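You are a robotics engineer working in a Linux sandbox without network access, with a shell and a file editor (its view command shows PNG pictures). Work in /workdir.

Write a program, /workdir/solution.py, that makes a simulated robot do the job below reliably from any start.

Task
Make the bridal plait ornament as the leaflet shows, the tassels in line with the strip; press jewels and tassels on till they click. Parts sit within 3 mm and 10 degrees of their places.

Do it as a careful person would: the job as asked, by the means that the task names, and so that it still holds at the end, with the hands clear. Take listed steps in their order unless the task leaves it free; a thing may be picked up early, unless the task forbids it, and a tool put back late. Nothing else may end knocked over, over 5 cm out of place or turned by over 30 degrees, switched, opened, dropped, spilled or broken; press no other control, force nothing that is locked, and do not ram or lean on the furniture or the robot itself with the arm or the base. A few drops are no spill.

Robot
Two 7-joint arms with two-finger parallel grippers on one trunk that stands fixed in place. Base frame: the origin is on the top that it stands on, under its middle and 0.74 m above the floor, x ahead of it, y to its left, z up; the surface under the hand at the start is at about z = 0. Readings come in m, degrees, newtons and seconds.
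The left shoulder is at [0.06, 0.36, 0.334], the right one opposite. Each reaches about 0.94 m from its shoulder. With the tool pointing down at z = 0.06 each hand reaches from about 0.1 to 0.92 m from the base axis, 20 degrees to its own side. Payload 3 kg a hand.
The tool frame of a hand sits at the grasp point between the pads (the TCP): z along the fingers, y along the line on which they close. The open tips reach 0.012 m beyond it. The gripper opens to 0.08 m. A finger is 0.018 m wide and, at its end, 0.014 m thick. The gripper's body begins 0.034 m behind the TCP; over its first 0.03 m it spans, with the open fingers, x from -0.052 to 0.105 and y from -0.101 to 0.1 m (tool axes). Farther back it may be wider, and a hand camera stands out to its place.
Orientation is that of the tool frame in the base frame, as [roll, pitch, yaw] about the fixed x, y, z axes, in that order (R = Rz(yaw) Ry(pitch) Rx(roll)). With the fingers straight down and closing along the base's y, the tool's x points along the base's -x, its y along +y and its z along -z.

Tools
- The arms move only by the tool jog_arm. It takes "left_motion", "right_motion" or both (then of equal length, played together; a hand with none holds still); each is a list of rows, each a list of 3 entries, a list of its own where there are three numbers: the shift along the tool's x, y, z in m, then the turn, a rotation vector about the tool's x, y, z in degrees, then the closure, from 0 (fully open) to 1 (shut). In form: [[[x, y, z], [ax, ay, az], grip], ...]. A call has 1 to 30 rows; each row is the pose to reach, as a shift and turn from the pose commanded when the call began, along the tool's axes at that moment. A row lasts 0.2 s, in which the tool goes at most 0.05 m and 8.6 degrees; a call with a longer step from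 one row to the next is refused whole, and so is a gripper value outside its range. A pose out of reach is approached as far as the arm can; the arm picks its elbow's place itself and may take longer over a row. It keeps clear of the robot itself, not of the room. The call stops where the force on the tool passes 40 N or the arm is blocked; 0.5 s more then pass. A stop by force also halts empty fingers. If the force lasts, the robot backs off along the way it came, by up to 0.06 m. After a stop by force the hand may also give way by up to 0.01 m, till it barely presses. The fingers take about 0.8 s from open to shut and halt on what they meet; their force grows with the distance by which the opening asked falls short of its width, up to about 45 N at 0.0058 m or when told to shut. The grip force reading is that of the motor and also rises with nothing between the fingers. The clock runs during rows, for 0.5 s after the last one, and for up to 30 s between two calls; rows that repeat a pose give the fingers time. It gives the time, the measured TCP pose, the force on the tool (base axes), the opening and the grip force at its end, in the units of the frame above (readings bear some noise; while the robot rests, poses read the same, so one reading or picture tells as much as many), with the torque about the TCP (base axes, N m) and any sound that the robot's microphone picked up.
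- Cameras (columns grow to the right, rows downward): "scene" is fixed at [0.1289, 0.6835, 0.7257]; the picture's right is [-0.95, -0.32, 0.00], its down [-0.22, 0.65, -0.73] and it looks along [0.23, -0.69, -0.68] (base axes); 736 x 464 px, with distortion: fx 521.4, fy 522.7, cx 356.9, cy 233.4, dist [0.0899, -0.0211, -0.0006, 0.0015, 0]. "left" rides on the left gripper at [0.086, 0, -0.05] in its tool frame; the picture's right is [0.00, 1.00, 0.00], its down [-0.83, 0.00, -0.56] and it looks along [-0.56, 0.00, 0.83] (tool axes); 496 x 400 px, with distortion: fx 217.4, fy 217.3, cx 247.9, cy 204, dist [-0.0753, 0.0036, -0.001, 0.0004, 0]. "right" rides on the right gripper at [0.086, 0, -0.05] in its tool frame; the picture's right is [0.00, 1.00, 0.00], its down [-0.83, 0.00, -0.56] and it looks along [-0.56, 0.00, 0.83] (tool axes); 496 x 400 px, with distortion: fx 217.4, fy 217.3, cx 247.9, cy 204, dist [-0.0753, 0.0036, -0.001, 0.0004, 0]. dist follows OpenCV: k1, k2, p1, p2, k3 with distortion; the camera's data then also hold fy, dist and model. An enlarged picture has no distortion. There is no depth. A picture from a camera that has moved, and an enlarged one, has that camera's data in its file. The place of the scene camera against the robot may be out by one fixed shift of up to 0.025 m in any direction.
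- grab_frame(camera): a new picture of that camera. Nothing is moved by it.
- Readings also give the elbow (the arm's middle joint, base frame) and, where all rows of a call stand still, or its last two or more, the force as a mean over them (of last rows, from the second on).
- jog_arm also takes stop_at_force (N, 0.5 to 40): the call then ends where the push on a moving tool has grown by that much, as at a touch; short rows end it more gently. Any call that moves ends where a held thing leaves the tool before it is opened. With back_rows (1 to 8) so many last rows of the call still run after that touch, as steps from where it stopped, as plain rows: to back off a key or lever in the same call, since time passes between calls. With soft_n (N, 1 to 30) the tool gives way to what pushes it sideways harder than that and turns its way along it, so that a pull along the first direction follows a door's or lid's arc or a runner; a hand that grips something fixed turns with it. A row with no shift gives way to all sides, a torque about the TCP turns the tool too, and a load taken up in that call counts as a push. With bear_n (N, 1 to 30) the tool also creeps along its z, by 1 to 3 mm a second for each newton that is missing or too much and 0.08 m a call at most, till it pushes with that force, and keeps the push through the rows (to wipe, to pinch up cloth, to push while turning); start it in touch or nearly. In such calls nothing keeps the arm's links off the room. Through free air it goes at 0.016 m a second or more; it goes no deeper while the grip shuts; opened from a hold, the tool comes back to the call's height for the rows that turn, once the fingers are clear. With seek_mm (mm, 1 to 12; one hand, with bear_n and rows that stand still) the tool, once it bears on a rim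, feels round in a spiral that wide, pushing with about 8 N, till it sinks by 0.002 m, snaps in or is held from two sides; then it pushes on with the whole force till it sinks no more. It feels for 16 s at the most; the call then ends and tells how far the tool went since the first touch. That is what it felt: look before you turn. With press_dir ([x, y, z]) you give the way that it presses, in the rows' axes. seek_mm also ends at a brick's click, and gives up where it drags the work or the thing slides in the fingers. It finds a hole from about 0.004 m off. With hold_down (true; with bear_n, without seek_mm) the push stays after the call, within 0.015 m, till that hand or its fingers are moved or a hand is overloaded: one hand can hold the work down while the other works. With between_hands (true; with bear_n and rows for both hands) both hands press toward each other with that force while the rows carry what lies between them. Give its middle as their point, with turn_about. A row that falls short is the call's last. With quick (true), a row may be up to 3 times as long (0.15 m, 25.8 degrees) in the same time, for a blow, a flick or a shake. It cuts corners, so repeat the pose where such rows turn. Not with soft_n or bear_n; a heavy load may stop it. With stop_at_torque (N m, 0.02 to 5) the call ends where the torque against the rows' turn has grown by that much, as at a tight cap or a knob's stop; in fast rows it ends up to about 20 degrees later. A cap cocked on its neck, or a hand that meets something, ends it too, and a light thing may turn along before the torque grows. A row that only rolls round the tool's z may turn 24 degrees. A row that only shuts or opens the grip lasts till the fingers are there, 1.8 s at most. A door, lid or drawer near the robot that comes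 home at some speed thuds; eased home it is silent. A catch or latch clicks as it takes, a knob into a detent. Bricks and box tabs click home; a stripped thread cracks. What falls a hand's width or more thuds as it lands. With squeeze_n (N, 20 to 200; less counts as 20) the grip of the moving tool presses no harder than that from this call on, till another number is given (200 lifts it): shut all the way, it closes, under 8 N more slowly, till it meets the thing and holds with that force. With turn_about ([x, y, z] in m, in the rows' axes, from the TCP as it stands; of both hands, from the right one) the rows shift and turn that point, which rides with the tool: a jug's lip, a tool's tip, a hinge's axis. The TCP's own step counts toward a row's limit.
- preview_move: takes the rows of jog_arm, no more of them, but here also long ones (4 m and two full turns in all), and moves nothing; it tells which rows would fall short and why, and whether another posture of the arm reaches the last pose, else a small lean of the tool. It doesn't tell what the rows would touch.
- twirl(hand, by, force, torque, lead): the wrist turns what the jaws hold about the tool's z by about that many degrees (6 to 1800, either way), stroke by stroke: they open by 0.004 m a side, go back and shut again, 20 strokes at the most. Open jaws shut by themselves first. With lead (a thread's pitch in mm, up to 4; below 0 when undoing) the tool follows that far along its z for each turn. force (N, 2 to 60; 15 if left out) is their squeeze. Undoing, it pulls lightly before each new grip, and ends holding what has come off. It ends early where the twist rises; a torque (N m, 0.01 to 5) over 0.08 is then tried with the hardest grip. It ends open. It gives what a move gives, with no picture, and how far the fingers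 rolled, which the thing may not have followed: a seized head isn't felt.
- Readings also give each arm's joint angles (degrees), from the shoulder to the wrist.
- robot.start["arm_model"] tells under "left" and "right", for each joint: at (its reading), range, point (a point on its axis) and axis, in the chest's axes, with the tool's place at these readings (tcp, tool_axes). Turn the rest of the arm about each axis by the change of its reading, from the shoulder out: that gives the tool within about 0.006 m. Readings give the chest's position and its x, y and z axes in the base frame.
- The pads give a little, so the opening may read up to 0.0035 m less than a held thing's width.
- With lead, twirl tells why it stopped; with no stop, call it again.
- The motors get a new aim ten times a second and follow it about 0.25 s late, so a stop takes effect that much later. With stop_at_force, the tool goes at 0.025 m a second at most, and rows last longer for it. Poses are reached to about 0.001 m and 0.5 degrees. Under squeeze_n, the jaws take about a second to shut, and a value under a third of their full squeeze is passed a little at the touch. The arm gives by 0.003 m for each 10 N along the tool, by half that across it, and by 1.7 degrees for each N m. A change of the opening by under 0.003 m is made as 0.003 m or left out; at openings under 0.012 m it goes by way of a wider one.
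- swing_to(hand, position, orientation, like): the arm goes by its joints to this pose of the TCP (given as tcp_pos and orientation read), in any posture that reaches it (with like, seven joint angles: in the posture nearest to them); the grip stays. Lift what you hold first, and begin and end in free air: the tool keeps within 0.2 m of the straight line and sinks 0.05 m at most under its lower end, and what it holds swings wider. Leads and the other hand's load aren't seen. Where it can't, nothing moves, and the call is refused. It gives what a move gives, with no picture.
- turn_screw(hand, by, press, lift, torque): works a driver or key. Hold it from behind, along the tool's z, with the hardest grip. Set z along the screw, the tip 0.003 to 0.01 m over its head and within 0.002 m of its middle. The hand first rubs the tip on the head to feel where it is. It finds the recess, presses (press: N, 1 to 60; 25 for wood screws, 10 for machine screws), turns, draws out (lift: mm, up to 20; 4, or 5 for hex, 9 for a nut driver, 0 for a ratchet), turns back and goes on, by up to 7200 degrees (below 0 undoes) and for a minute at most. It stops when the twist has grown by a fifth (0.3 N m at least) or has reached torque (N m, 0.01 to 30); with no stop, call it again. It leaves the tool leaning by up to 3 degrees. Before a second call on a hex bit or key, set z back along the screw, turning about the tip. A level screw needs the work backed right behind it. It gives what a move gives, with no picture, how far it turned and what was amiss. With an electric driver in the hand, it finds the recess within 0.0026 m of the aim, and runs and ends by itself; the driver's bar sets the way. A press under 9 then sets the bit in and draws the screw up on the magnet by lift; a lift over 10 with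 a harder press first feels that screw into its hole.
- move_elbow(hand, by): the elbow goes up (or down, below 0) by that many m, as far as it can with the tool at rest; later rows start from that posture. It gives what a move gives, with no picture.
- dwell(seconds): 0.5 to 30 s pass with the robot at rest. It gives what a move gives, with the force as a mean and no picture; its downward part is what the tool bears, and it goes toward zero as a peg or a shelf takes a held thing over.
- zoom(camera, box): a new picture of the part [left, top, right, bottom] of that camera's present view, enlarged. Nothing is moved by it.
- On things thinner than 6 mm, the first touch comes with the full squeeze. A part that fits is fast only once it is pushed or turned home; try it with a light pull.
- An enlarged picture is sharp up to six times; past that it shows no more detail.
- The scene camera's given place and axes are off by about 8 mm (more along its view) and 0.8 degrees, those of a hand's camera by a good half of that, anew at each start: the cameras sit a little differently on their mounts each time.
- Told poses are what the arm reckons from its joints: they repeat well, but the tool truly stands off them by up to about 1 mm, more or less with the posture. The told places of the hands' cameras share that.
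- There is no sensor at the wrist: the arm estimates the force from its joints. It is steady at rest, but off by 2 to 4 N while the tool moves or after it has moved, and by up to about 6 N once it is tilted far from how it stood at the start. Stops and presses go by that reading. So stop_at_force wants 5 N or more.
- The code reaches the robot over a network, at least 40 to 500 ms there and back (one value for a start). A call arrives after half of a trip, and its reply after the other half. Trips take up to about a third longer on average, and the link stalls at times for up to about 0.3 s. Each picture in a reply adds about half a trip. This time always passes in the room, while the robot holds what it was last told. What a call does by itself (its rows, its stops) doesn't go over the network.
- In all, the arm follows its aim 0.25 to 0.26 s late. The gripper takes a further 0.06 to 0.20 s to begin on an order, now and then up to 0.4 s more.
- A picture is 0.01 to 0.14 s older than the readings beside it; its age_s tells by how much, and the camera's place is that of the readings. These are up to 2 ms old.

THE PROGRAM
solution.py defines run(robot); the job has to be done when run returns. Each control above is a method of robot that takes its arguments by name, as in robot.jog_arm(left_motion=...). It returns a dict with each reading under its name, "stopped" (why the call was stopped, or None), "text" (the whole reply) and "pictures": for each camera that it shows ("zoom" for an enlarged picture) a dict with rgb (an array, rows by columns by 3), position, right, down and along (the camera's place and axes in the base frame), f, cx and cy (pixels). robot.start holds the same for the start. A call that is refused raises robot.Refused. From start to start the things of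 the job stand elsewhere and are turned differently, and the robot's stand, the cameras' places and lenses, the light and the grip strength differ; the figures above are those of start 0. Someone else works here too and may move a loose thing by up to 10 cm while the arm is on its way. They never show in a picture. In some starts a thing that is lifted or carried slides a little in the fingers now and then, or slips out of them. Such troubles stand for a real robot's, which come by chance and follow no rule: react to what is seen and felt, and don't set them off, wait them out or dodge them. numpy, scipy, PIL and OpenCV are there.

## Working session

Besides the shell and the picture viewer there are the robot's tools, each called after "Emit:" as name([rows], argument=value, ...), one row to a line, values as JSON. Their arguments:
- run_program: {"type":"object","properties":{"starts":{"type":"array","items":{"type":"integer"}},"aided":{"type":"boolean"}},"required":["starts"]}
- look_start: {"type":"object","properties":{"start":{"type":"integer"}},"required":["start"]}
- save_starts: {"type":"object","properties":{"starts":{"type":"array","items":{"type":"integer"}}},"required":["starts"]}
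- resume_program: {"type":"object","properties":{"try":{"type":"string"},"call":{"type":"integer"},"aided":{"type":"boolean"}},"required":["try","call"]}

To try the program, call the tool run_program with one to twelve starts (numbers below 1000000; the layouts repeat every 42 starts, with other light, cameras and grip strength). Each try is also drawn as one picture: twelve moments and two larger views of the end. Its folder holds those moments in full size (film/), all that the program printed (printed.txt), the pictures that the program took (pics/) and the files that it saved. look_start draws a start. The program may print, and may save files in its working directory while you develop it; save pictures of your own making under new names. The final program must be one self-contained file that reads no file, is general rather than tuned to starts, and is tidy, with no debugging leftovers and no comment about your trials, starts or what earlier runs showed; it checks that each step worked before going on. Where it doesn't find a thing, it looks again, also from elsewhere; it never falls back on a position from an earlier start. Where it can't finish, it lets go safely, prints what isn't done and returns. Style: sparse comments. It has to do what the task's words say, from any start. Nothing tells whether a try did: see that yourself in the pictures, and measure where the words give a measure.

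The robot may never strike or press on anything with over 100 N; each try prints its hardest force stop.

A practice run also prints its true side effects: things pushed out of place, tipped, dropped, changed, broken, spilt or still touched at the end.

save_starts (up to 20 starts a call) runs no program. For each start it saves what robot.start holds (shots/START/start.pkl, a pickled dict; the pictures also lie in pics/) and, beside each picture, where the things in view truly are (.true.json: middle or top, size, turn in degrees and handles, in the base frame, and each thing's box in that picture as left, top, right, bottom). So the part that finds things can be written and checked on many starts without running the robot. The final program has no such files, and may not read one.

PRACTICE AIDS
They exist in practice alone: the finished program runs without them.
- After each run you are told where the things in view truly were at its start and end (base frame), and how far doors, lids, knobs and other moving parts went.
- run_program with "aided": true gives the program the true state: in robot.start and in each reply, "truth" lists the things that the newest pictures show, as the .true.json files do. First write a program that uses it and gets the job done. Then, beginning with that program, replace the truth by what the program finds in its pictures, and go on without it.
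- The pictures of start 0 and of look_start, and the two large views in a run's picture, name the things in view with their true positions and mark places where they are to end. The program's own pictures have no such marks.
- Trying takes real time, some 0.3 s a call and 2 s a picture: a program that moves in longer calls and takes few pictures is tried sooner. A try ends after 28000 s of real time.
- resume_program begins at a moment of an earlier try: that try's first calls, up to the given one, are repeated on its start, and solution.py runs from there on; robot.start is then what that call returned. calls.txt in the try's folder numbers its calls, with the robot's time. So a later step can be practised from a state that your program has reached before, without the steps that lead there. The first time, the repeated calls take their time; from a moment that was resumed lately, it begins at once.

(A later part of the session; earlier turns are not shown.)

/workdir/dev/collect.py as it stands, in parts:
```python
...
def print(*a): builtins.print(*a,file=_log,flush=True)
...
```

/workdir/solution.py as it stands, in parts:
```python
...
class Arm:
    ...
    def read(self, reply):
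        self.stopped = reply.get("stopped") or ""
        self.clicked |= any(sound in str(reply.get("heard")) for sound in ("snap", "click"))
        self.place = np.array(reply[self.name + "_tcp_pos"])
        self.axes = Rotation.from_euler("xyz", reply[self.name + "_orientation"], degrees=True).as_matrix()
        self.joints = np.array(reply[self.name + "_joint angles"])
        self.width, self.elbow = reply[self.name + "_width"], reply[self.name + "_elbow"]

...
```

Emit:
run_program(starts=[3012,3013,3014,3015,3016,3017])

```text
start 3012: the program ran to its end; ended at 804 s after 604 calls; force stops 0; side effects: none; picture: runs/068_start3012/film.png
truly, at the start (base frame, m): large bud wreath middle [0.448, 0.087, 0.028], turned -90.0 degrees; large bud wreath middle [0.448, 0.342, 0.028], turned -59.0 degrees; medium bud wreath middle [0.448, -0.083, 0.028], turned -28.0 degrees; medium bud wreath middle [0.448, 0.257, 0.028], turned 3.0 degrees; small bud wreath middle [0.448, 0.002, 0.028], turned 34.0 degrees; small bud wreath middle [0.448, 0.172, 0.028], turned 65.0 degrees; jewel middle [0.286, 0.166, 0.019], turned 179.0 degrees; jewel middle [0.198, 0.212, 0.007], turned -24.0 degrees; jewel middle [0.203, -0.164, 0.01], turned 91.0 degrees; jewel middle [0.166, 0.132, 0.007], turned 120.0 degrees; jewel middle [0.419, -0.17, 0.019], turned 126.0 degrees; jewel middle [0.209, -0.057, 0.007], turned -83.0 degrees; tassel middle [0.329, 0.307, 0.022], turned 178.0 degrees; tassel middle [0.328, 0.389, 0.022], turned -107.0 degrees; tassel middle [0.198, 0.352, 0.01], turned 54.0 degrees; plait ornament leaflet middle [0.602, 0.053, 0.133], turned -91.0 degrees
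truly, at the end (base frame, m): large bud wreath middle [0.353, -0.149, 0.025], turned -135.0 degrees; large bud wreath middle [0.353, -0.085, 0.025], turned -119.0 degrees; medium bud wreath middle [0.353, -0.025, 0.025], turned 32.0 degrees; medium bud wreath middle [0.353, 0.03, 0.025], turned -19.0 degrees; small bud wreath middle [0.353, 0.08, 0.025], turned 93.0 degrees; small bud wreath middle [0.353, 0.126, 0.025], turned 109.0 degrees; jewel middle [0.353, 0.08, 0.038], turned 149.0 degrees; jewel middle [0.353, 0.126, 0.038], turned -85.0 degrees; jewel middle [0.353, -0.149, 0.038], turned 116.0 degrees; jewel middle [0.353, 0.03, 0.038], turned 90.0 degrees; jewel middle [0.353, -0.025, 0.038], turned 140.0 degrees; jewel middle [0.353, -0.085, 0.038], turned -9.0 degrees; tassel middle [0.352, 0.226, 0.031], turned -90.0 degrees; tassel middle [0.379, 0.196, 0.031], turned -90.0 degrees; tassel middle [0.327, 0.196, 0.031], turned -91.0 degrees
Setback at tassel 1: the tassel is not where it was
The ornament is complete.

start 3013: the program ran to its end; ended at 919 s after 573 calls; force stops 0; side effects: none; picture: runs/068_start3013/film.png
truly, at the start (base frame, m): large bud wreath middle [0.448, -0.013, 0.028], turned -90.0 degrees; large bud wreath middle [0.448, 0.242, 0.028], turned -59.0 degrees; medium bud wreath middle [0.448, -0.183, 0.028], turned -28.0 degrees; medium bud wreath middle [0.448, 0.157, 0.028], turned 3.0 degrees; small bud wreath middle [0.448, -0.098, 0.028], turned 34.0 degrees; small bud wreath middle [0.448, 0.072, 0.028], turned 65.0 degrees; jewel middle [0.436, -0.292, 0.019], turned 53.0 degrees; jewel middle [0.189, 0.159, 0.007], turned -21.0 degrees; jewel middle [0.248, -0.255, 0.019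], turned 126.0 degrees; jewel middle [0.204, -0.022, 0.007], turned -1.0 degrees; jewel middle [0.187, -0.158, 0.007], turned 59.0 degrees; jewel middle [0.3, -0.406, 0.007], turned 45.0 degrees; tassel middle [0.335, 0.246, 0.022], turned -153.0 degrees; tassel middle [0.291, 0.172, 0.022], turned 25.0 degrees; tassel middle [0.199, 0.268, 0.01], turned 112.0 degrees; plait ornament leaflet middle [0.614, -0.009, 0.133], turned -92.0 degrees
truly, at the end (base frame, m): large bud wreath middle [0.353, -0.247, 0.025], turned -149.0 degrees; large bud wreath middle [0.353, -0.183, 0.025], turned -103.0 degrees; medium bud wreath middle [0.353, -0.123, 0.025], turned 1.0 degrees; medium bud wreath middle [0.353, -0.068, 0.025], turned -25.0 degrees; small bud wreath middle [0.353, -0.018, 0.025], turned 79.0 degrees; small bud wreath middle [0.354, 0.029, 0.025], turned 109.0 degrees; jewel middle [0.353, -0.246, 0.038], turned 44.0 degrees; jewel middle [0.353, -0.068, 0.038], turned -18.0 degrees; jewel middle [0.353, -0.123, 0.038], turned 139.0 degrees; jewel middle [0.353, 0.029, 0.038], turned 74.0 degrees; jewel middle [0.353, -0.017, 0.038], turned 89.0 degrees; jewel middle [0.353, -0.182, 0.038], turned -45.0 degrees; tassel middle [0.328, 0.098, 0.031], turned -91.0 degrees; tassel middle [0.353, 0.128, 0.031], turned -90.0 degrees; tassel middle [0.379, 0.098, 0.031], turned -89.0 degrees
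Setback at tassel 2: the tassel is not where it was
The ornament is complete.

start 3014: the program ran to its end; ended at 814 s after 517 calls; force stops 0; side effects: none; picture: runs/068_start3014/film.png
truly, at the start (base frame, m): large bud wreath middle [0.448, -0.013, 0.028], turned -90.0 degrees; large bud wreath middle [0.448, 0.242, 0.028], turned -59.0 degrees; medium bud wreath middle [0.448, -0.183, 0.028], turned -28.0 degrees; medium bud wreath middle [0.448, 0.157, 0.028], turned 3.0 degrees; small bud wreath middle [0.448, -0.098, 0.028], turned 34.0 degrees; small bud wreath middle [0.448, 0.072, 0.028], turned 65.0 degrees; jewel middle [0.167, 0.179, 0.007], turned -24.0 degrees; jewel middle [0.198, 0.138, 0.007], turned 131.0 degrees; jewel middle [0.254, -0.383, 0.007], turned 154.0 degrees; jewel middle [0.289, -0.295, 0.019], turned -98.0 degrees; jewel middle [0.257, 0.021, 0.019], turned -149.0 degrees; jewel middle [0.163, -0.161, 0.007], turned 23.0 degrees; tassel middle [0.235, 0.293, 0.022], turned 179.0 degrees; tassel middle [0.239, 0.201, 0.022], turned 98.0 degrees; tassel middle [0.181, 0.054, 0.01], turned 162.0 degrees; plait ornament leaflet middle [0.609, -0.032, 0.133], turned -92.0 degrees
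truly, at the end (base frame, m): large bud wreath middle [0.352, -0.245, 0.025], turned -150.0 degrees; large bud wreath middle [0.352, -0.182, 0.025], turned -104.0 degrees; medium bud wreath middle [0.352, -0.122, 0.025], turned 32.0 degrees; medium bud wreath middle [0.352, -0.067, 0.025], turned 47.0 degrees; small bud wreath middle [0.352, -0.016, 0.025], turned 79.0 degrees; small bud wreath middle [0.353, 0.029, 0.025], turned 109.0 degrees; jewel middle [0.352, -0.246, 0.038], turned 6.0 degrees; jewel middle [0.353, 0.029, 0.038], turned 70.0 degrees; jewel middle [0.352, -0.122, 0.038], turned 139.0 degrees; jewel middle [0.352, -0.182, 0.038], turned -99.0 degrees; jewel middle [0.353, -0.017, 0.038], turned -164.0 degrees; jewel middle [0.353, -0.067, 0.038], turned 54.0 degrees; tassel middle [0.38, 0.099, 0.031], turned -91.0 degrees; tassel middle [0.351, 0.129, 0.031], turned -87.0 degrees; tassel middle [0.327, 0.099, 0.031], turned -90.0 degrees
The ornament is complete.

start 3015: the program ran to its end; ended at 862 s after 592 calls; force stops 0; side effects: none; picture: runs/068_start3015/film.png
truly, at the start (base frame, m): large bud wreath middle [0.448, 0.087, 0.028], turned -90.0 degrees; large bud wreath middle [0.448, 0.342, 0.028], turned -59.0 degrees; medium bud wreath middle [0.448, -0.083, 0.028], turned -28.0 degrees; medium bud wreath middle [0.448, 0.257, 0.028], turned 3.0 degrees; small bud wreath middle [0.448, 0.002, 0.028], turned 34.0 degrees; small bud wreath middle [0.448, 0.172, 0.028], turned 65.0 degrees; jewel middle [0.172, 0.143, 0.007], turned -49.0 degrees; jewel middle [0.259, -0.098, 0.019], turned 148.0 degrees; jewel middle [0.228, 0.026, 0.019], turned -115.0 degrees; jewel middle [0.208, 0.13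, 0.01], turned 93.0 degrees; jewel middle [0.191, -0.08, 0.007], turned -153.0 degrees; tassel middle [0.19, 0.233, 0.01], turned 51.0 degrees; tassel middle [0.267, 0.148, 0.022], turned 81.0 degrees; tassel middle [0.185, 0.397, 0.01], turned -119.0 degrees; plait ornament leaflet middle [0.615, 0.055, 0.133], turned -91.0 degrees; silk kerchief middle [0.363, 0.559, 0.026], its own corners [[0.255, 0.54, 0.064], [0.275, 0.655, 0.0], [0.503, 0.521, 0.001], [0.413, 0.435, 0.036]], 27% lying open
truly, at the end (base frame, m): large bud wreath middle [0.353, -0.148, 0.025], turned -135.0 degrees; large bud wreath middle [0.353, -0.084, 0.025], turned -119.0 degrees; medium bud wreath middle [0.353, -0.025, 0.025], turned 18.0 degrees; medium bud wreath middle [0.352, 0.03, 0.025], turned -12.0 degrees; small bud wreath middle [0.353, 0.081, 0.025], turned 80.0 degrees; small bud wreath middle [0.352, 0.128, 0.025], turned 34.0 degrees; jewel middle [0.353, -0.024, 0.038], turned -78.0 degrees; jewel middle [0.352, 0.127, 0.038], turned 163.0 degrees; jewel middle [0.352, 0.081, 0.038], turned -100.0 degrees; jewel middle [0.353, -0.084, 0.038], turned 166.0 degrees; jewel middle [0.353, -0.148, 0.038], turned -72.0 degrees; jewel middle [0.352, 0.031, 0.038], turned -122.0 degrees; tassel middle [0.326, 0.197, 0.031], turned -90.0 degrees; tassel middle [0.352, 0.227, 0.031], turned -90.0 degrees; tassel middle [0.378, 0.197, 0.031], turned -90.0 degrees
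Setback at tassel 3: the tassel has shifted in the fingers
The ornament is complete.

start 3016: the program ran to its end; ended at 960 s after 573 calls; force stops 0; side effects: none; picture: runs/068_start3016/film.png
truly, at the start (base frame, m): large bud wreath middle [0.448, -0.013, 0.028], turned -90.0 degrees; large bud wreath middle [0.448, 0.242, 0.028], turned -59.0 degrees; medium bud wreath middle [0.448, -0.183, 0.028], turned -28.0 degrees; medium bud wreath middle [0.448, 0.157, 0.028], turned 3.0 degrees; small bud wreath middle [0.448, -0.098, 0.028], turned 34.0 degrees; small bud wreath middle [0.448, 0.072, 0.028], turned 65.0 degrees; jewel middle [0.317, 0.142, 0.019], turned 162.0 degrees; jewel middle [0.257, -0.311, 0.019], turned -92.0 degrees; jewel middle [0.173, -0.282, 0.007], turned -159.0 degrees; jewel middle [0.246, 0.027, 0.019], turned 98.0 degrees; jewel middle [0.203, -0.13, 0.01], turned -97.0 degrees; jewel middle [0.176, -0.065, 0.007], turned 90.0 degrees; tassel middle [0.19, 0.22, 0.01], turned 70.0 degrees; tassel middle [0.206, 0.11, 0.01], turned -80.0 degrees; tassel middle [0.174, 0.054, 0.01], turned -100.0 degrees; plait ornament leaflet middle [0.615, -0.023, 0.133], turned -88.0 degrees
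truly, at the end (base frame, m): large bud wreath middle [0.353, -0.246, 0.025], turned -150.0 degrees; large bud wreath middle [0.353, -0.182, 0.025], turned -103.0 degrees; medium bud wreath middle [0.353, -0.122, 0.025], turned 18.0 degrees; medium bud wreath middle [0.353, -0.067, 0.025], turned 46.0 degrees; small bud wreath middle [0.352, -0.016, 0.025], turned 104.0 degrees; small bud wreath middle [0.353, 0.03, 0.025], turned 110.0 degrees; jewel middle [0.353, -0.016, 0.038], turned 146.0 degrees; jewel middle [0.353, -0.181, 0.038], turned -77.0 degrees; jewel middle [0.353, -0.122, 0.038], turned -134.0 degrees; jewel middle [0.353, 0.03, 0.038], turned 114.0 degrees; jewel middle [0.353, -0.245, 0.038], turned 120.0 degrees; jewel middle [0.353, -0.067, 0.038], turned 104.0 degrees; tassel middle [0.379, 0.099, 0.031], turned -90.0 degrees; tassel middle [0.354, 0.129, 0.031], turned -92.0 degrees; tassel middle [0.327, 0.099, 0.031], turned -90.0 degrees
The ornament is complete.

start 3017: the program ran to its end; ended at 649 s after 504 calls; force stops 0; side effects: none; picture: runs/068_start3017/film.png
truly, at the start (base frame, m): large bud wreath middle [0.448, -0.013, 0.028], turned -90.0 degrees; large bud wreath middle [0.448, 0.242, 0.028], turned -59.0 degrees; medium bud wreath middle [0.448, -0.183, 0.028], turned -28.0 degrees; medium bud wreath middle [0.448, 0.157, 0.028], turned 3.0 degrees; small bud wreath middle [0.448, -0.098, 0.028], turned 34.0 degrees; small bud wreath middle [0.448, 0.072, 0.028], turned 65.0 degrees; jewel middle [0.21, -0.114, 0.007], turned 173.0 degrees; jewel middle [0.244, -0.258, 0.019], turned 136.0 degrees; jewel middle [0.289, -0.256, 0.019], turned 161.0 degrees; jewel middle [0.185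, -0.052, 0.007], turned 17.0 degrees; jewel middle [0.198, 0.012, 0.007], turned -93.0 degrees; jewel middle [0.267, -0.218, 0.019], turned -172.0 degrees; tassel middle [0.345, 0.172, 0.022], turned -2.0 degrees; tassel middle [0.24, 0.289, 0.022], turned -92.0 degrees; tassel middle [0.185, 0.212, 0.01], turned 12.0 degrees; plait ornament leaflet middle [0.618, -0.042, 0.133], turned -88.0 degrees
truly, at the end (base frame, m): large bud wreath middle [0.354, -0.249, 0.025], turned -150.0 degrees; large bud wreath middle [0.354, -0.185, 0.025], turned -103.0 degrees; medium bud wreath middle [0.353, -0.126, 0.025], turned 0.0 degrees; medium bud wreath middle [0.353, -0.071, 0.025], turned -12.0 degrees; small bud wreath middle [0.353, -0.021, 0.025], turned 64.0 degrees; small bud wreath middle [0.353, 0.025, 0.025], turned 94.0 degrees; jewel middle [0.353, -0.126, 0.038], turned -113.0 degrees; jewel middle [0.353, -0.071, 0.038], turned 151.0 degrees; jewel middle [0.353, -0.25, 0.038], turned 177.0 degrees; jewel middle [0.353, -0.186, 0.038], turned -135.0 degrees; jewel middle [0.353, -0.021, 0.038], turned -33.0 degrees; jewel middle [0.353, 0.025, 0.038], turned -158.0 degrees; tassel middle [0.353, 0.125, 0.031], turned -89.0 degrees; tassel middle [0.38, 0.095, 0.031], turned -91.0 degrees; tassel middle [0.328, 0.095, 0.031], turned -91.0 degrees
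The ornament is complete.
```

Emit:
run_program(starts=[3018,3019,3020,3021,3022,3023])

```text
start 3018: the program ran to its end; ended at 750 s after 605 calls; force stops 0; side effects: none; picture: runs/069_start3018/film.png
truly, at the start (base frame, m): large bud wreath middle [0.448, 0.087, 0.028], turned -90.0 degrees; large bud wreath middle [0.448, 0.342, 0.028], turned -59.0 degrees; medium bud wreath middle [0.448, -0.083, 0.028], turned -28.0 degrees; medium bud wreath middle [0.448, 0.257, 0.028], turned 3.0 degrees; small bud wreath middle [0.448, 0.002, 0.028], turned 34.0 degrees; small bud wreath middle [0.448, 0.172, 0.028], turned 65.0 degrees; jewel middle [0.231, 0.068, 0.019], turned 122.0 degrees; jewel middle [0.194, 0.321, 0.007], turned -92.0 degrees; jewel middle [0.241, -0.213, 0.019], turned 14.0 degrees; jewel middle [0.19, -0.231, 0.007], turned 85.0 degrees; jewel middle [0.175, -0.186, 0.007], turned -171.0 degrees; jewel middle [0.205, 0.004, 0.01], turned 99.0 degrees; tassel middle [0.229, 0.336, 0.022], turned 87.0 degrees; tassel middle [0.308, 0.342, 0.022], turned -115.0 degrees; tassel middle [0.318, 0.248, 0.022], turned 21.0 degrees; plait ornament leaflet middle [0.628, 0.09, 0.133], turned -92.0 degrees
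truly, at the end (base frame, m): large bud wreath middle [0.351, -0.149, 0.025], turned -121.0 degrees; large bud wreath middle [0.351, -0.085, 0.025], turned -120.0 degrees; medium bud wreath middle [0.351, -0.026, 0.025], turned 1.0 degrees; medium bud wreath middle [0.351, 0.028, 0.025], turned 18.0 degrees; small bud wreath middle [0.351, 0.079, 0.025], turned 64.0 degrees; small bud wreath middle [0.351, 0.125, 0.025], turned -37.0 degrees; jewel middle [0.352, 0.079, 0.038], turned 122.0 degrees; jewel middle [0.351, -0.086, 0.038], turned -133.0 degrees; jewel middle [0.352, -0.026, 0.038], turned 29.0 degrees; jewel middle [0.352, 0.125, 0.038], turned 131.0 degrees; jewel middle [0.351, -0.15, 0.038], turned -156.0 degrees; jewel middle [0.352, 0.029, 0.038], turned -137.0 degrees; tassel middle [0.378, 0.195, 0.031], turned -89.0 degrees; tassel middle [0.325, 0.195, 0.031], turned -88.0 degrees; tassel middle [0.352, 0.225, 0.031], turned -90.0 degrees
Setback at green jewel on stud 5: the jewel is not where it was
The ornament is complete.

start 3019: the program ran to its end; ended at 798 s after 577 calls; force stops 0; side effects: none; picture: runs/069_start3019/film.png
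truly, at the start (base frame, m): large bud wreath middle [0.448, -0.013, 0.028], turned -90.0 degrees; large bud wreath middle [0.448, 0.242, 0.028], turned -59.0 degrees; medium bud wreath middle [0.448, -0.183, 0.028], turned -28.0 degrees; medium bud wreath middle [0.448, 0.157, 0.028], turned 3.0 degrees; small bud wreath middle [0.448, -0.098, 0.028], turned 34.0 degrees; small bud wreath middle [0.448, 0.072, 0.028], turned 65.0 degrees; jewel middle [0.243, -0.294, 0.019], turned 139.0 degrees; jewel middle [0.276, -0.185, 0.019], turned 136.0 degrees; jewel middle [0.383, -0.329, 0.019], turned 164.0 degrees; jewel middle [0.19, -0.073, 0.007], turned -131.0 degrees; jewel middle [0.261, 0.046, 0.019], turned 46.0 degrees; jewel middle [0.181, -0.167, 0.007], turned 6.0 degrees; tassel middle [0.186, 0.273, 0.01], turned 77.0 degrees; tassel middle [0.161, 0.189, 0.01], turned 175.0 degrees; tassel middle [0.263, -0.106, 0.022], turned 73.0 degrees; plait ornament leaflet middle [0.609, -0.057, 0.133], turned -93.0 degrees
truly, at the end (base frame, m): large bud wreath middle [0.354, -0.248, 0.025], turned -150.0 degrees; large bud wreath middle [0.354, -0.185, 0.025], turned -102.0 degrees; medium bud wreath middle [0.353, -0.126, 0.025], turned 33.0 degrees; medium bud wreath middle [0.352, -0.07, 0.025], turned -12.0 degrees; small bud wreath middle [0.352, -0.02, 0.025], turned 79.0 degrees; small bud wreath middle [0.352, 0.026, 0.025], turned 110.0 degrees; jewel middle [0.353, -0.125, 0.038], turned 170.0 degrees; jewel middle [0.352, -0.07, 0.038], turned 151.0 degrees; jewel middle [0.354, -0.249, 0.038], turned 149.0 degrees; jewel middle [0.352, 0.026, 0.038], turned -82.0 degrees; jewel middle [0.352, -0.02, 0.038], turned 61.0 degrees; jewel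 middle [0.353, -0.185, 0.038], turned 46.0 degrees; tassel middle [0.377, 0.096, 0.031], turned -89.0 degrees; tassel middle [0.351, 0.126, 0.031], turned -89.0 degrees; tassel middle [0.325, 0.096, 0.031], turned -89.0 degrees
The ornament is complete.

start 3020: the program ran to its end; ended at 736 s after 580 calls; force stops 0; side effects: none; picture: runs/069_start3020/film.png
truly, at the start (base frame, m): large bud wreath middle [0.448, 0.087, 0.028], turned -90.0 degrees; large bud wreath middle [0.448, 0.342, 0.028], turned -59.0 degrees; medium bud wreath middle [0.448, -0.083, 0.028], turned -28.0 degrees; medium bud wreath middle [0.448, 0.257, 0.028], turned 3.0 degrees; small bud wreath middle [0.448, 0.002, 0.028], turned 34.0 degrees; small bud wreath middle [0.448, 0.172, 0.028], turned 65.0 degrees; jewel middle [0.236, -0.295, 0.007], turned -35.0 degrees; jewel middle [0.187, -0.01, 0.007], turned -31.0 degrees; jewel middle [0.284, -0.254, 0.019], turned 92.0 degrees; jewel middle [0.166, -0.174, 0.007], turned -168.0 degrees; jewel middle [0.163, 0.192, 0.007], turned 134.0 degrees; jewel middle [0.273, 0.094, 0.019], turned 83.0 degrees; tassel middle [0.208, 0.086, 0.01], turned 98.0 degrees; tassel middle [0.198, 0.258, 0.01], turned -90.0 degrees; tassel middle [0.315, 0.377, 0.022], turned 119.0 degrees; plait ornament leaflet middle [0.62, 0.05, 0.133], turned -88.0 degrees
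truly, at the end (base frame, m): large bud wreath middle [0.352, -0.149, 0.025], turned -135.0 degrees; large bud wreath middle [0.352, -0.085, 0.025], turned -119.0 degrees; medium bud wreath middle [0.353, -0.025, 0.025], turned 1.0 degrees; medium bud wreath middle [0.353, 0.03, 0.025], turned -13.0 degrees; small bud wreath middle [0.353, 0.08, 0.025], turned 64.0 degrees; small bud wreath middle [0.354, 0.126, 0.025], turned 109.0 degrees; jewel middle [0.352, -0.149, 0.038], turned 10.0 degrees; jewel middle [0.353, 0.03, 0.038], turned -45.0 degrees; jewel middle [0.353, -0.025, 0.038], turned 106.0 degrees; jewel middle [0.352, -0.085, 0.038], turned -139.0 degrees; jewel middle [0.353, 0.08, 0.038], turned 104.0 degrees; jewel middle [0.353, 0.126, 0.038], turned 83.0 degrees; tassel middle [0.328, 0.196, 0.031], turned -91.0 degrees; tassel middle [0.354, 0.226, 0.031], turned -92.0 degrees; tassel middle [0.379, 0.196, 0.031], turned -90.0 degrees
Setback at red jewel on stud 4: the jewel is not where it was
The ornament is complete.

start 3021: the program ran to its end; ended at 731 s after 566 calls; force stops 0; side effects: none; picture: runs/069_start3021/film.png
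truly, at the start (base frame, m): large bud wreath middle [0.448, 0.087, 0.028], turned -90.0 degrees; large bud wreath middle [0.448, 0.342, 0.028], turned -59.0 degrees; medium bud wreath middle [0.448, -0.083, 0.028], turned -28.0 degrees; medium bud wreath middle [0.448, 0.257, 0.028], turned 3.0 degrees; small bud wreath middle [0.448, 0.002, 0.028], turned 34.0 degrees; small bud wreath middle [0.448, 0.172, 0.028], turned 65.0 degrees; jewel middle [0.28, 0.118, 0.019], turned -179.0 degrees; jewel middle [0.191, 0.002, 0.007], turned -178.0 degrees; jewel middle [0.172, -0.165, 0.007], turned 26.0 degrees; jewel middle [0.227, -0.175, 0.019], turned 176.0 degrees; jewel middle [0.266, -0.212, 0.019], turned -89.0 degrees; jewel middle [0.167, 0.174, 0.007], turned 116.0 degrees; tassel middle [0.214, 0.113, 0.015], turned 49.0 degrees; tassel middle [0.208, 0.25, 0.017], turned 14.0 degrees; tassel middle [0.357, 0.257, 0.022], turned -113.0 degrees; plait ornament leaflet middle [0.614, 0.06, 0.133], turned -92.0 degrees
truly, at the end (base frame, m): large bud wreath middle [0.353, -0.149, 0.025], turned -120.0 degrees; large bud wreath middle [0.353, -0.085, 0.025], turned -118.0 degrees; medium bud wreath middle [0.353, -0.025, 0.025], turned 17.0 degrees; medium bud wreath middle [0.353, 0.029, 0.025], turned -12.0 degrees; small bud wreath middle [0.352, 0.081, 0.025], turned 79.0 degrees; small bud wreath middle [0.352, 0.126, 0.025], turned 35.0 degrees; jewel middle [0.352, 0.08, 0.038], turned -179.0 degrees; jewel middle [0.353, 0.03, 0.038], turned 138.0 degrees; jewel middle [0.353, -0.149, 0.038], turned 42.0 degrees; jewel middle [0.353, -0.085, 0.038], turned -169.0 degrees; jewel middle [0.353, -0.025, 0.038], turned -74.0 degrees; jewel middle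 [0.352, 0.126, 0.038], turned 85.0 degrees; tassel middle [0.326, 0.196, 0.031], turned -90.0 degrees; tassel middle [0.378, 0.196, 0.031], turned -90.0 degrees; tassel middle [0.353, 0.226, 0.031], turned -92.0 degrees
The ornament is complete.

start 3022: the program ran to its end; ended at 650 s after 514 calls; force stops 0; side effects: none; picture: runs/069_start3022/film.png
truly, at the start (base frame, m): large bud wreath middle [0.448, 0.037, 0.028], turned -90.0 degrees; large bud wreath middle [0.448, 0.292, 0.028], turned -59.0 degrees; medium bud wreath middle [0.448, -0.133, 0.028], turned -28.0 degrees; medium bud wreath middle [0.448, 0.207, 0.028], turned 3.0 degrees; small bud wreath middle [0.448, -0.048, 0.028], turned 34.0 degrees; small bud wreath middle [0.448, 0.122, 0.028], turned 65.0 degrees; jewel middle [0.242, -0.039, 0.019], turned 33.0 degrees; jewel middle [0.309, -0.273, 0.019], turned 139.0 degrees; jewel middle [0.179, -0.122, 0.007], turned 108.0 degrees; jewel middle [0.422, -0.227, 0.019], turned -116.0 degrees; jewel middle [0.192, -0.183, 0.007], turned 160.0 degrees; jewel middle [0.159, -0.236, 0.007], turned 45.0 degrees; tassel middle [0.209, 0.073, 0.01], turned -76.0 degrees; tassel middle [0.339, 0.327, 0.022], turned -79.0 degrees; tassel middle [0.188, 0.356, 0.01], turned -130.0 degrees; plait ornament leaflet middle [0.613, 0.003, 0.133], turned -92.0 degrees
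truly, at the end (base frame, m): large bud wreath middle [0.354, -0.197, 0.025], turned -132.0 degrees; large bud wreath middle [0.353, -0.133, 0.025], turned -69.0 degrees; medium bud wreath middle [0.353, -0.073, 0.025], turned 19.0 degrees; medium bud wreath middle [0.352, -0.018, 0.025], turned -10.0 degrees; small bud wreath middle [0.351, 0.032, 0.025], turned 80.0 degrees; small bud wreath middle [0.351, 0.078, 0.025], turned 111.0 degrees; jewel middle [0.353, -0.196, 0.038], turned 34.0 degrees; jewel middle [0.352, -0.018, 0.038], turned 155.0 degrees; jewel middle [0.351, 0.033, 0.038], turned 139.0 degrees; jewel middle [0.351, 0.079, 0.038], turned -115.0 degrees; jewel middle [0.352, -0.073, 0.038], turned -169.0 degrees; jewel middle [0.353, -0.132, 0.038], turned 70.0 degrees; tassel middle [0.35, 0.178, 0.031], turned -89.0 degrees; tassel middle [0.324, 0.148, 0.031], turned -89.0 degrees; tassel middle [0.376, 0.148, 0.031], turned -89.0 degrees
The ornament is complete.

start 3023: the program ran to its end; ended at 862 s after 567 calls; force stops 0; side effects: none; picture: runs/069_start3023/film.png
truly, at the start (base frame, m): large bud wreath middle [0.448, -0.013, 0.028], turned -90.0 degrees; large bud wreath middle [0.448, 0.242, 0.028], turned -59.0 degrees; medium bud wreath middle [0.448, -0.183, 0.028], turned -28.0 degrees; medium bud wreath middle [0.448, 0.157, 0.028], turned 3.0 degrees; small bud wreath middle [0.448, -0.098, 0.028], turned 34.0 degrees; small bud wreath middle [0.448, 0.072, 0.028], turned 65.0 degrees; jewel middle [0.287, 0.055, 0.019], turned 124.0 degrees; jewel middle [0.171, 0.078, 0.007], turned 162.0 degrees; jewel middle [0.18, -0.274, 0.007], turned -123.0 degrees; jewel middle [0.188, -0.236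, 0.007], turned -144.0 degrees; jewel middle [0.205, -0.103, 0.007], turned -139.0 degrees; jewel middle [0.187, 0.016, 0.007], turned -82.0 degrees; tassel middle [0.283, 0.246, 0.022], turned -90.0 degrees; tassel middle [0.183, 0.148, 0.01], turned 133.0 degrees; tassel middle [0.18, 0.25, 0.01], turned 53.0 degrees; plait ornament leaflet middle [0.611, -0.039, 0.133], turned -87.0 degrees
truly, at the end (base frame, m): large bud wreath middle [0.355, -0.248, 0.025], turned -149.0 degrees; large bud wreath middle [0.354, -0.184, 0.025], turned -103.0 degrees; medium bud wreath middle [0.354, -0.124, 0.025], turned -2.0 degrees; medium bud wreath middle [0.353, -0.069, 0.025], turned -12.0 degrees; small bud wreath middle [0.353, -0.019, 0.025], turned 79.0 degrees; small bud wreath middle [0.353, 0.027, 0.025], turned 110.0 degrees; jewel middle [0.353, -0.019, 0.038], turned 139.0 degrees; jewel middle [0.354, -0.069, 0.038], turned 101.0 degrees; jewel middle [0.355, -0.248, 0.038], turned -93.0 degrees; jewel middle [0.354, -0.184, 0.038], turned 76.0 degrees; jewel middle [0.354, -0.124, 0.038], turned -64.0 degrees; jewel middle [0.353, 0.027, 0.038], turned -67.0 degrees; tassel middle [0.353, 0.127, 0.031], turned -90.0 degrees; tassel middle [0.326, 0.097, 0.031], turned -89.0 degrees; tassel middle [0.379, 0.097, 0.031], turned -90.0 degrees
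Setback at green jewel on stud 3: the grip on the jewel failed
Setback at green jewel on stud 3: the jewel is not where it was
The ornament is complete.
```

```bash
cd /workdir && md5sum solution.py && wc -l solution.py && python -c "import ast;ast.parse(open('solution.py').read());print('parses')" && ls runs | tail -14 && ls runs/069_start3023 && grep -n "open(\|truth\|pickle\|imwrite\|imread" solution.py | head
```

```text
3878a397688b60d2ac1f547824f610f9  solution.py
1721 solution.py
parses
067_start2115
067_start2116
068_start3012
068_start3013
068_start3014
068_start3015
068_start3016
068_start3017
069_start3018
069_start3019
069_start3020
069_start3021
069_start3022
069_start3023
calls.txt
film
film.png
pics
printed.txt
solution.py
```

```bash
cd /workdir && for d in runs/068_* runs/069_*; do echo "== $d"; cat $d/printed.txt | head -12; done
```

```text
== runs/068_start3012
Setback at tassel 1: the tassel is not where it was
The ornament is complete.
== runs/068_start3013
Setback at tassel 2: the tassel is not where it was
The ornament is complete.
== runs/068_start3014
The ornament is complete.
== runs/068_start3015
Setback at tassel 3: the tassel has shifted in the fingers
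The ornament is complete.
== runs/068_start3016
The ornament is complete.
== runs/068_start3017
The ornament is complete.
== runs/069_start3018
Setback at green jewel on stud 5: the jewel is not where it was
The ornament is complete.
== runs/069_start3019
The ornament is complete.
== runs/069_start3020
Setback at red jewel on stud 4: the jewel is not where it was
The ornament is complete.
== runs/069_start3021
The ornament is complete.
== runs/069_start3022
The ornament is complete.
== runs/069_start3023
Setback at green jewel on stud 3: the grip on the jewel failed
Setback at green jewel on stud 3: the jewel is not where it was
The ornament is complete.
```

View /workdir/runs/069_start3023/film.png

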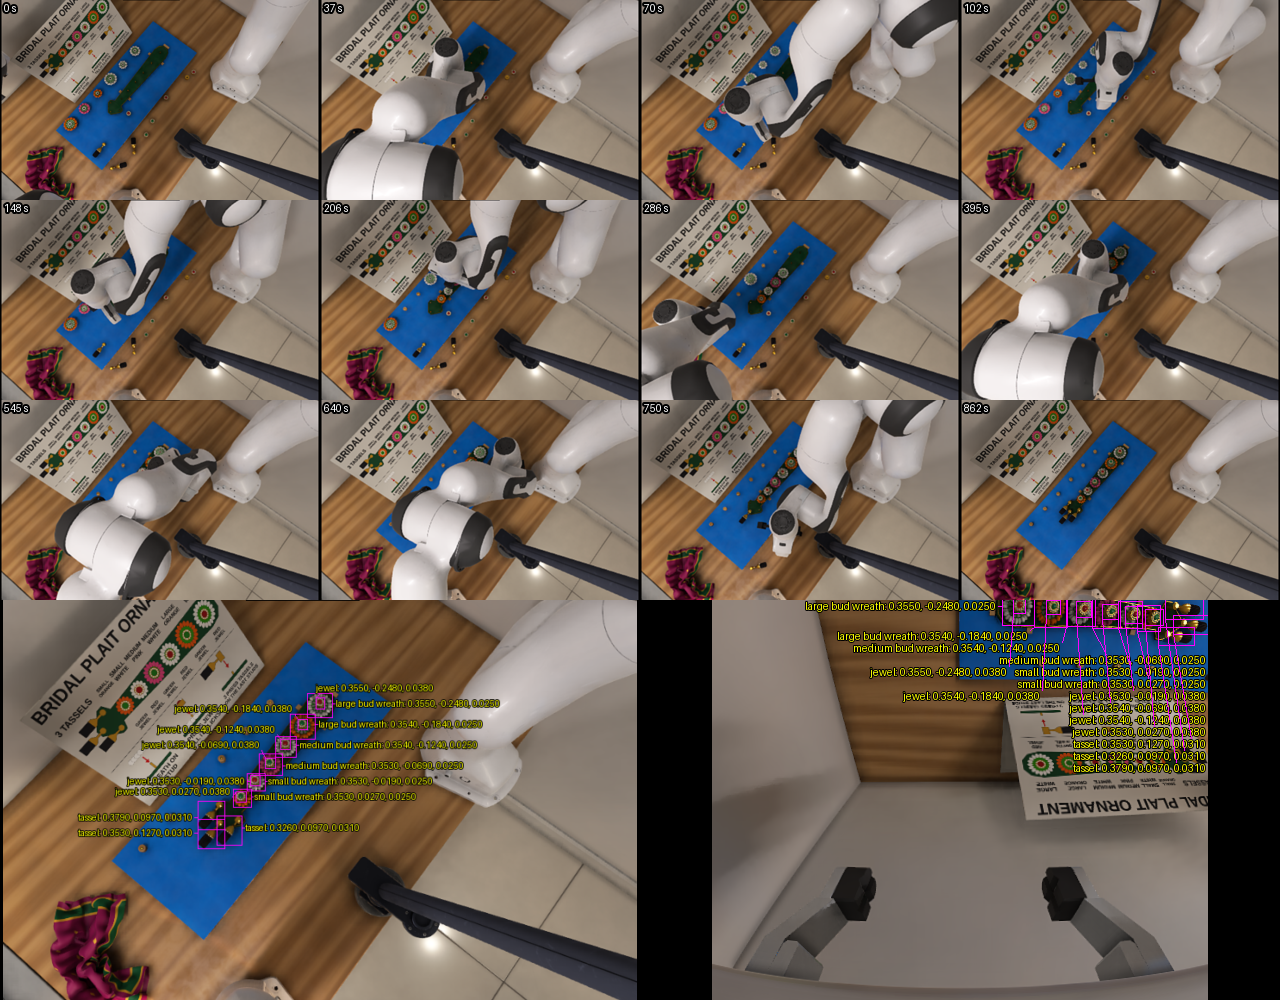

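```bash
cd /workdir && for d in runs/068_* runs/069_*; do cmp -s solution.py $d/solution.py && echo "$d same" || echo "$d DIFFERENT"; done
```

```text
runs/068_start3012 same
runs/068_start3013 same
runs/068_start3014 same
runs/068_start3015 same
runs/068_start3016 same
runs/068_start3017 same
runs/069_start3018 same
runs/069_start3019 same
runs/069_start3020 same
runs/069_start3021 same
runs/069_start3022 same
runs/069_start3023 same
```

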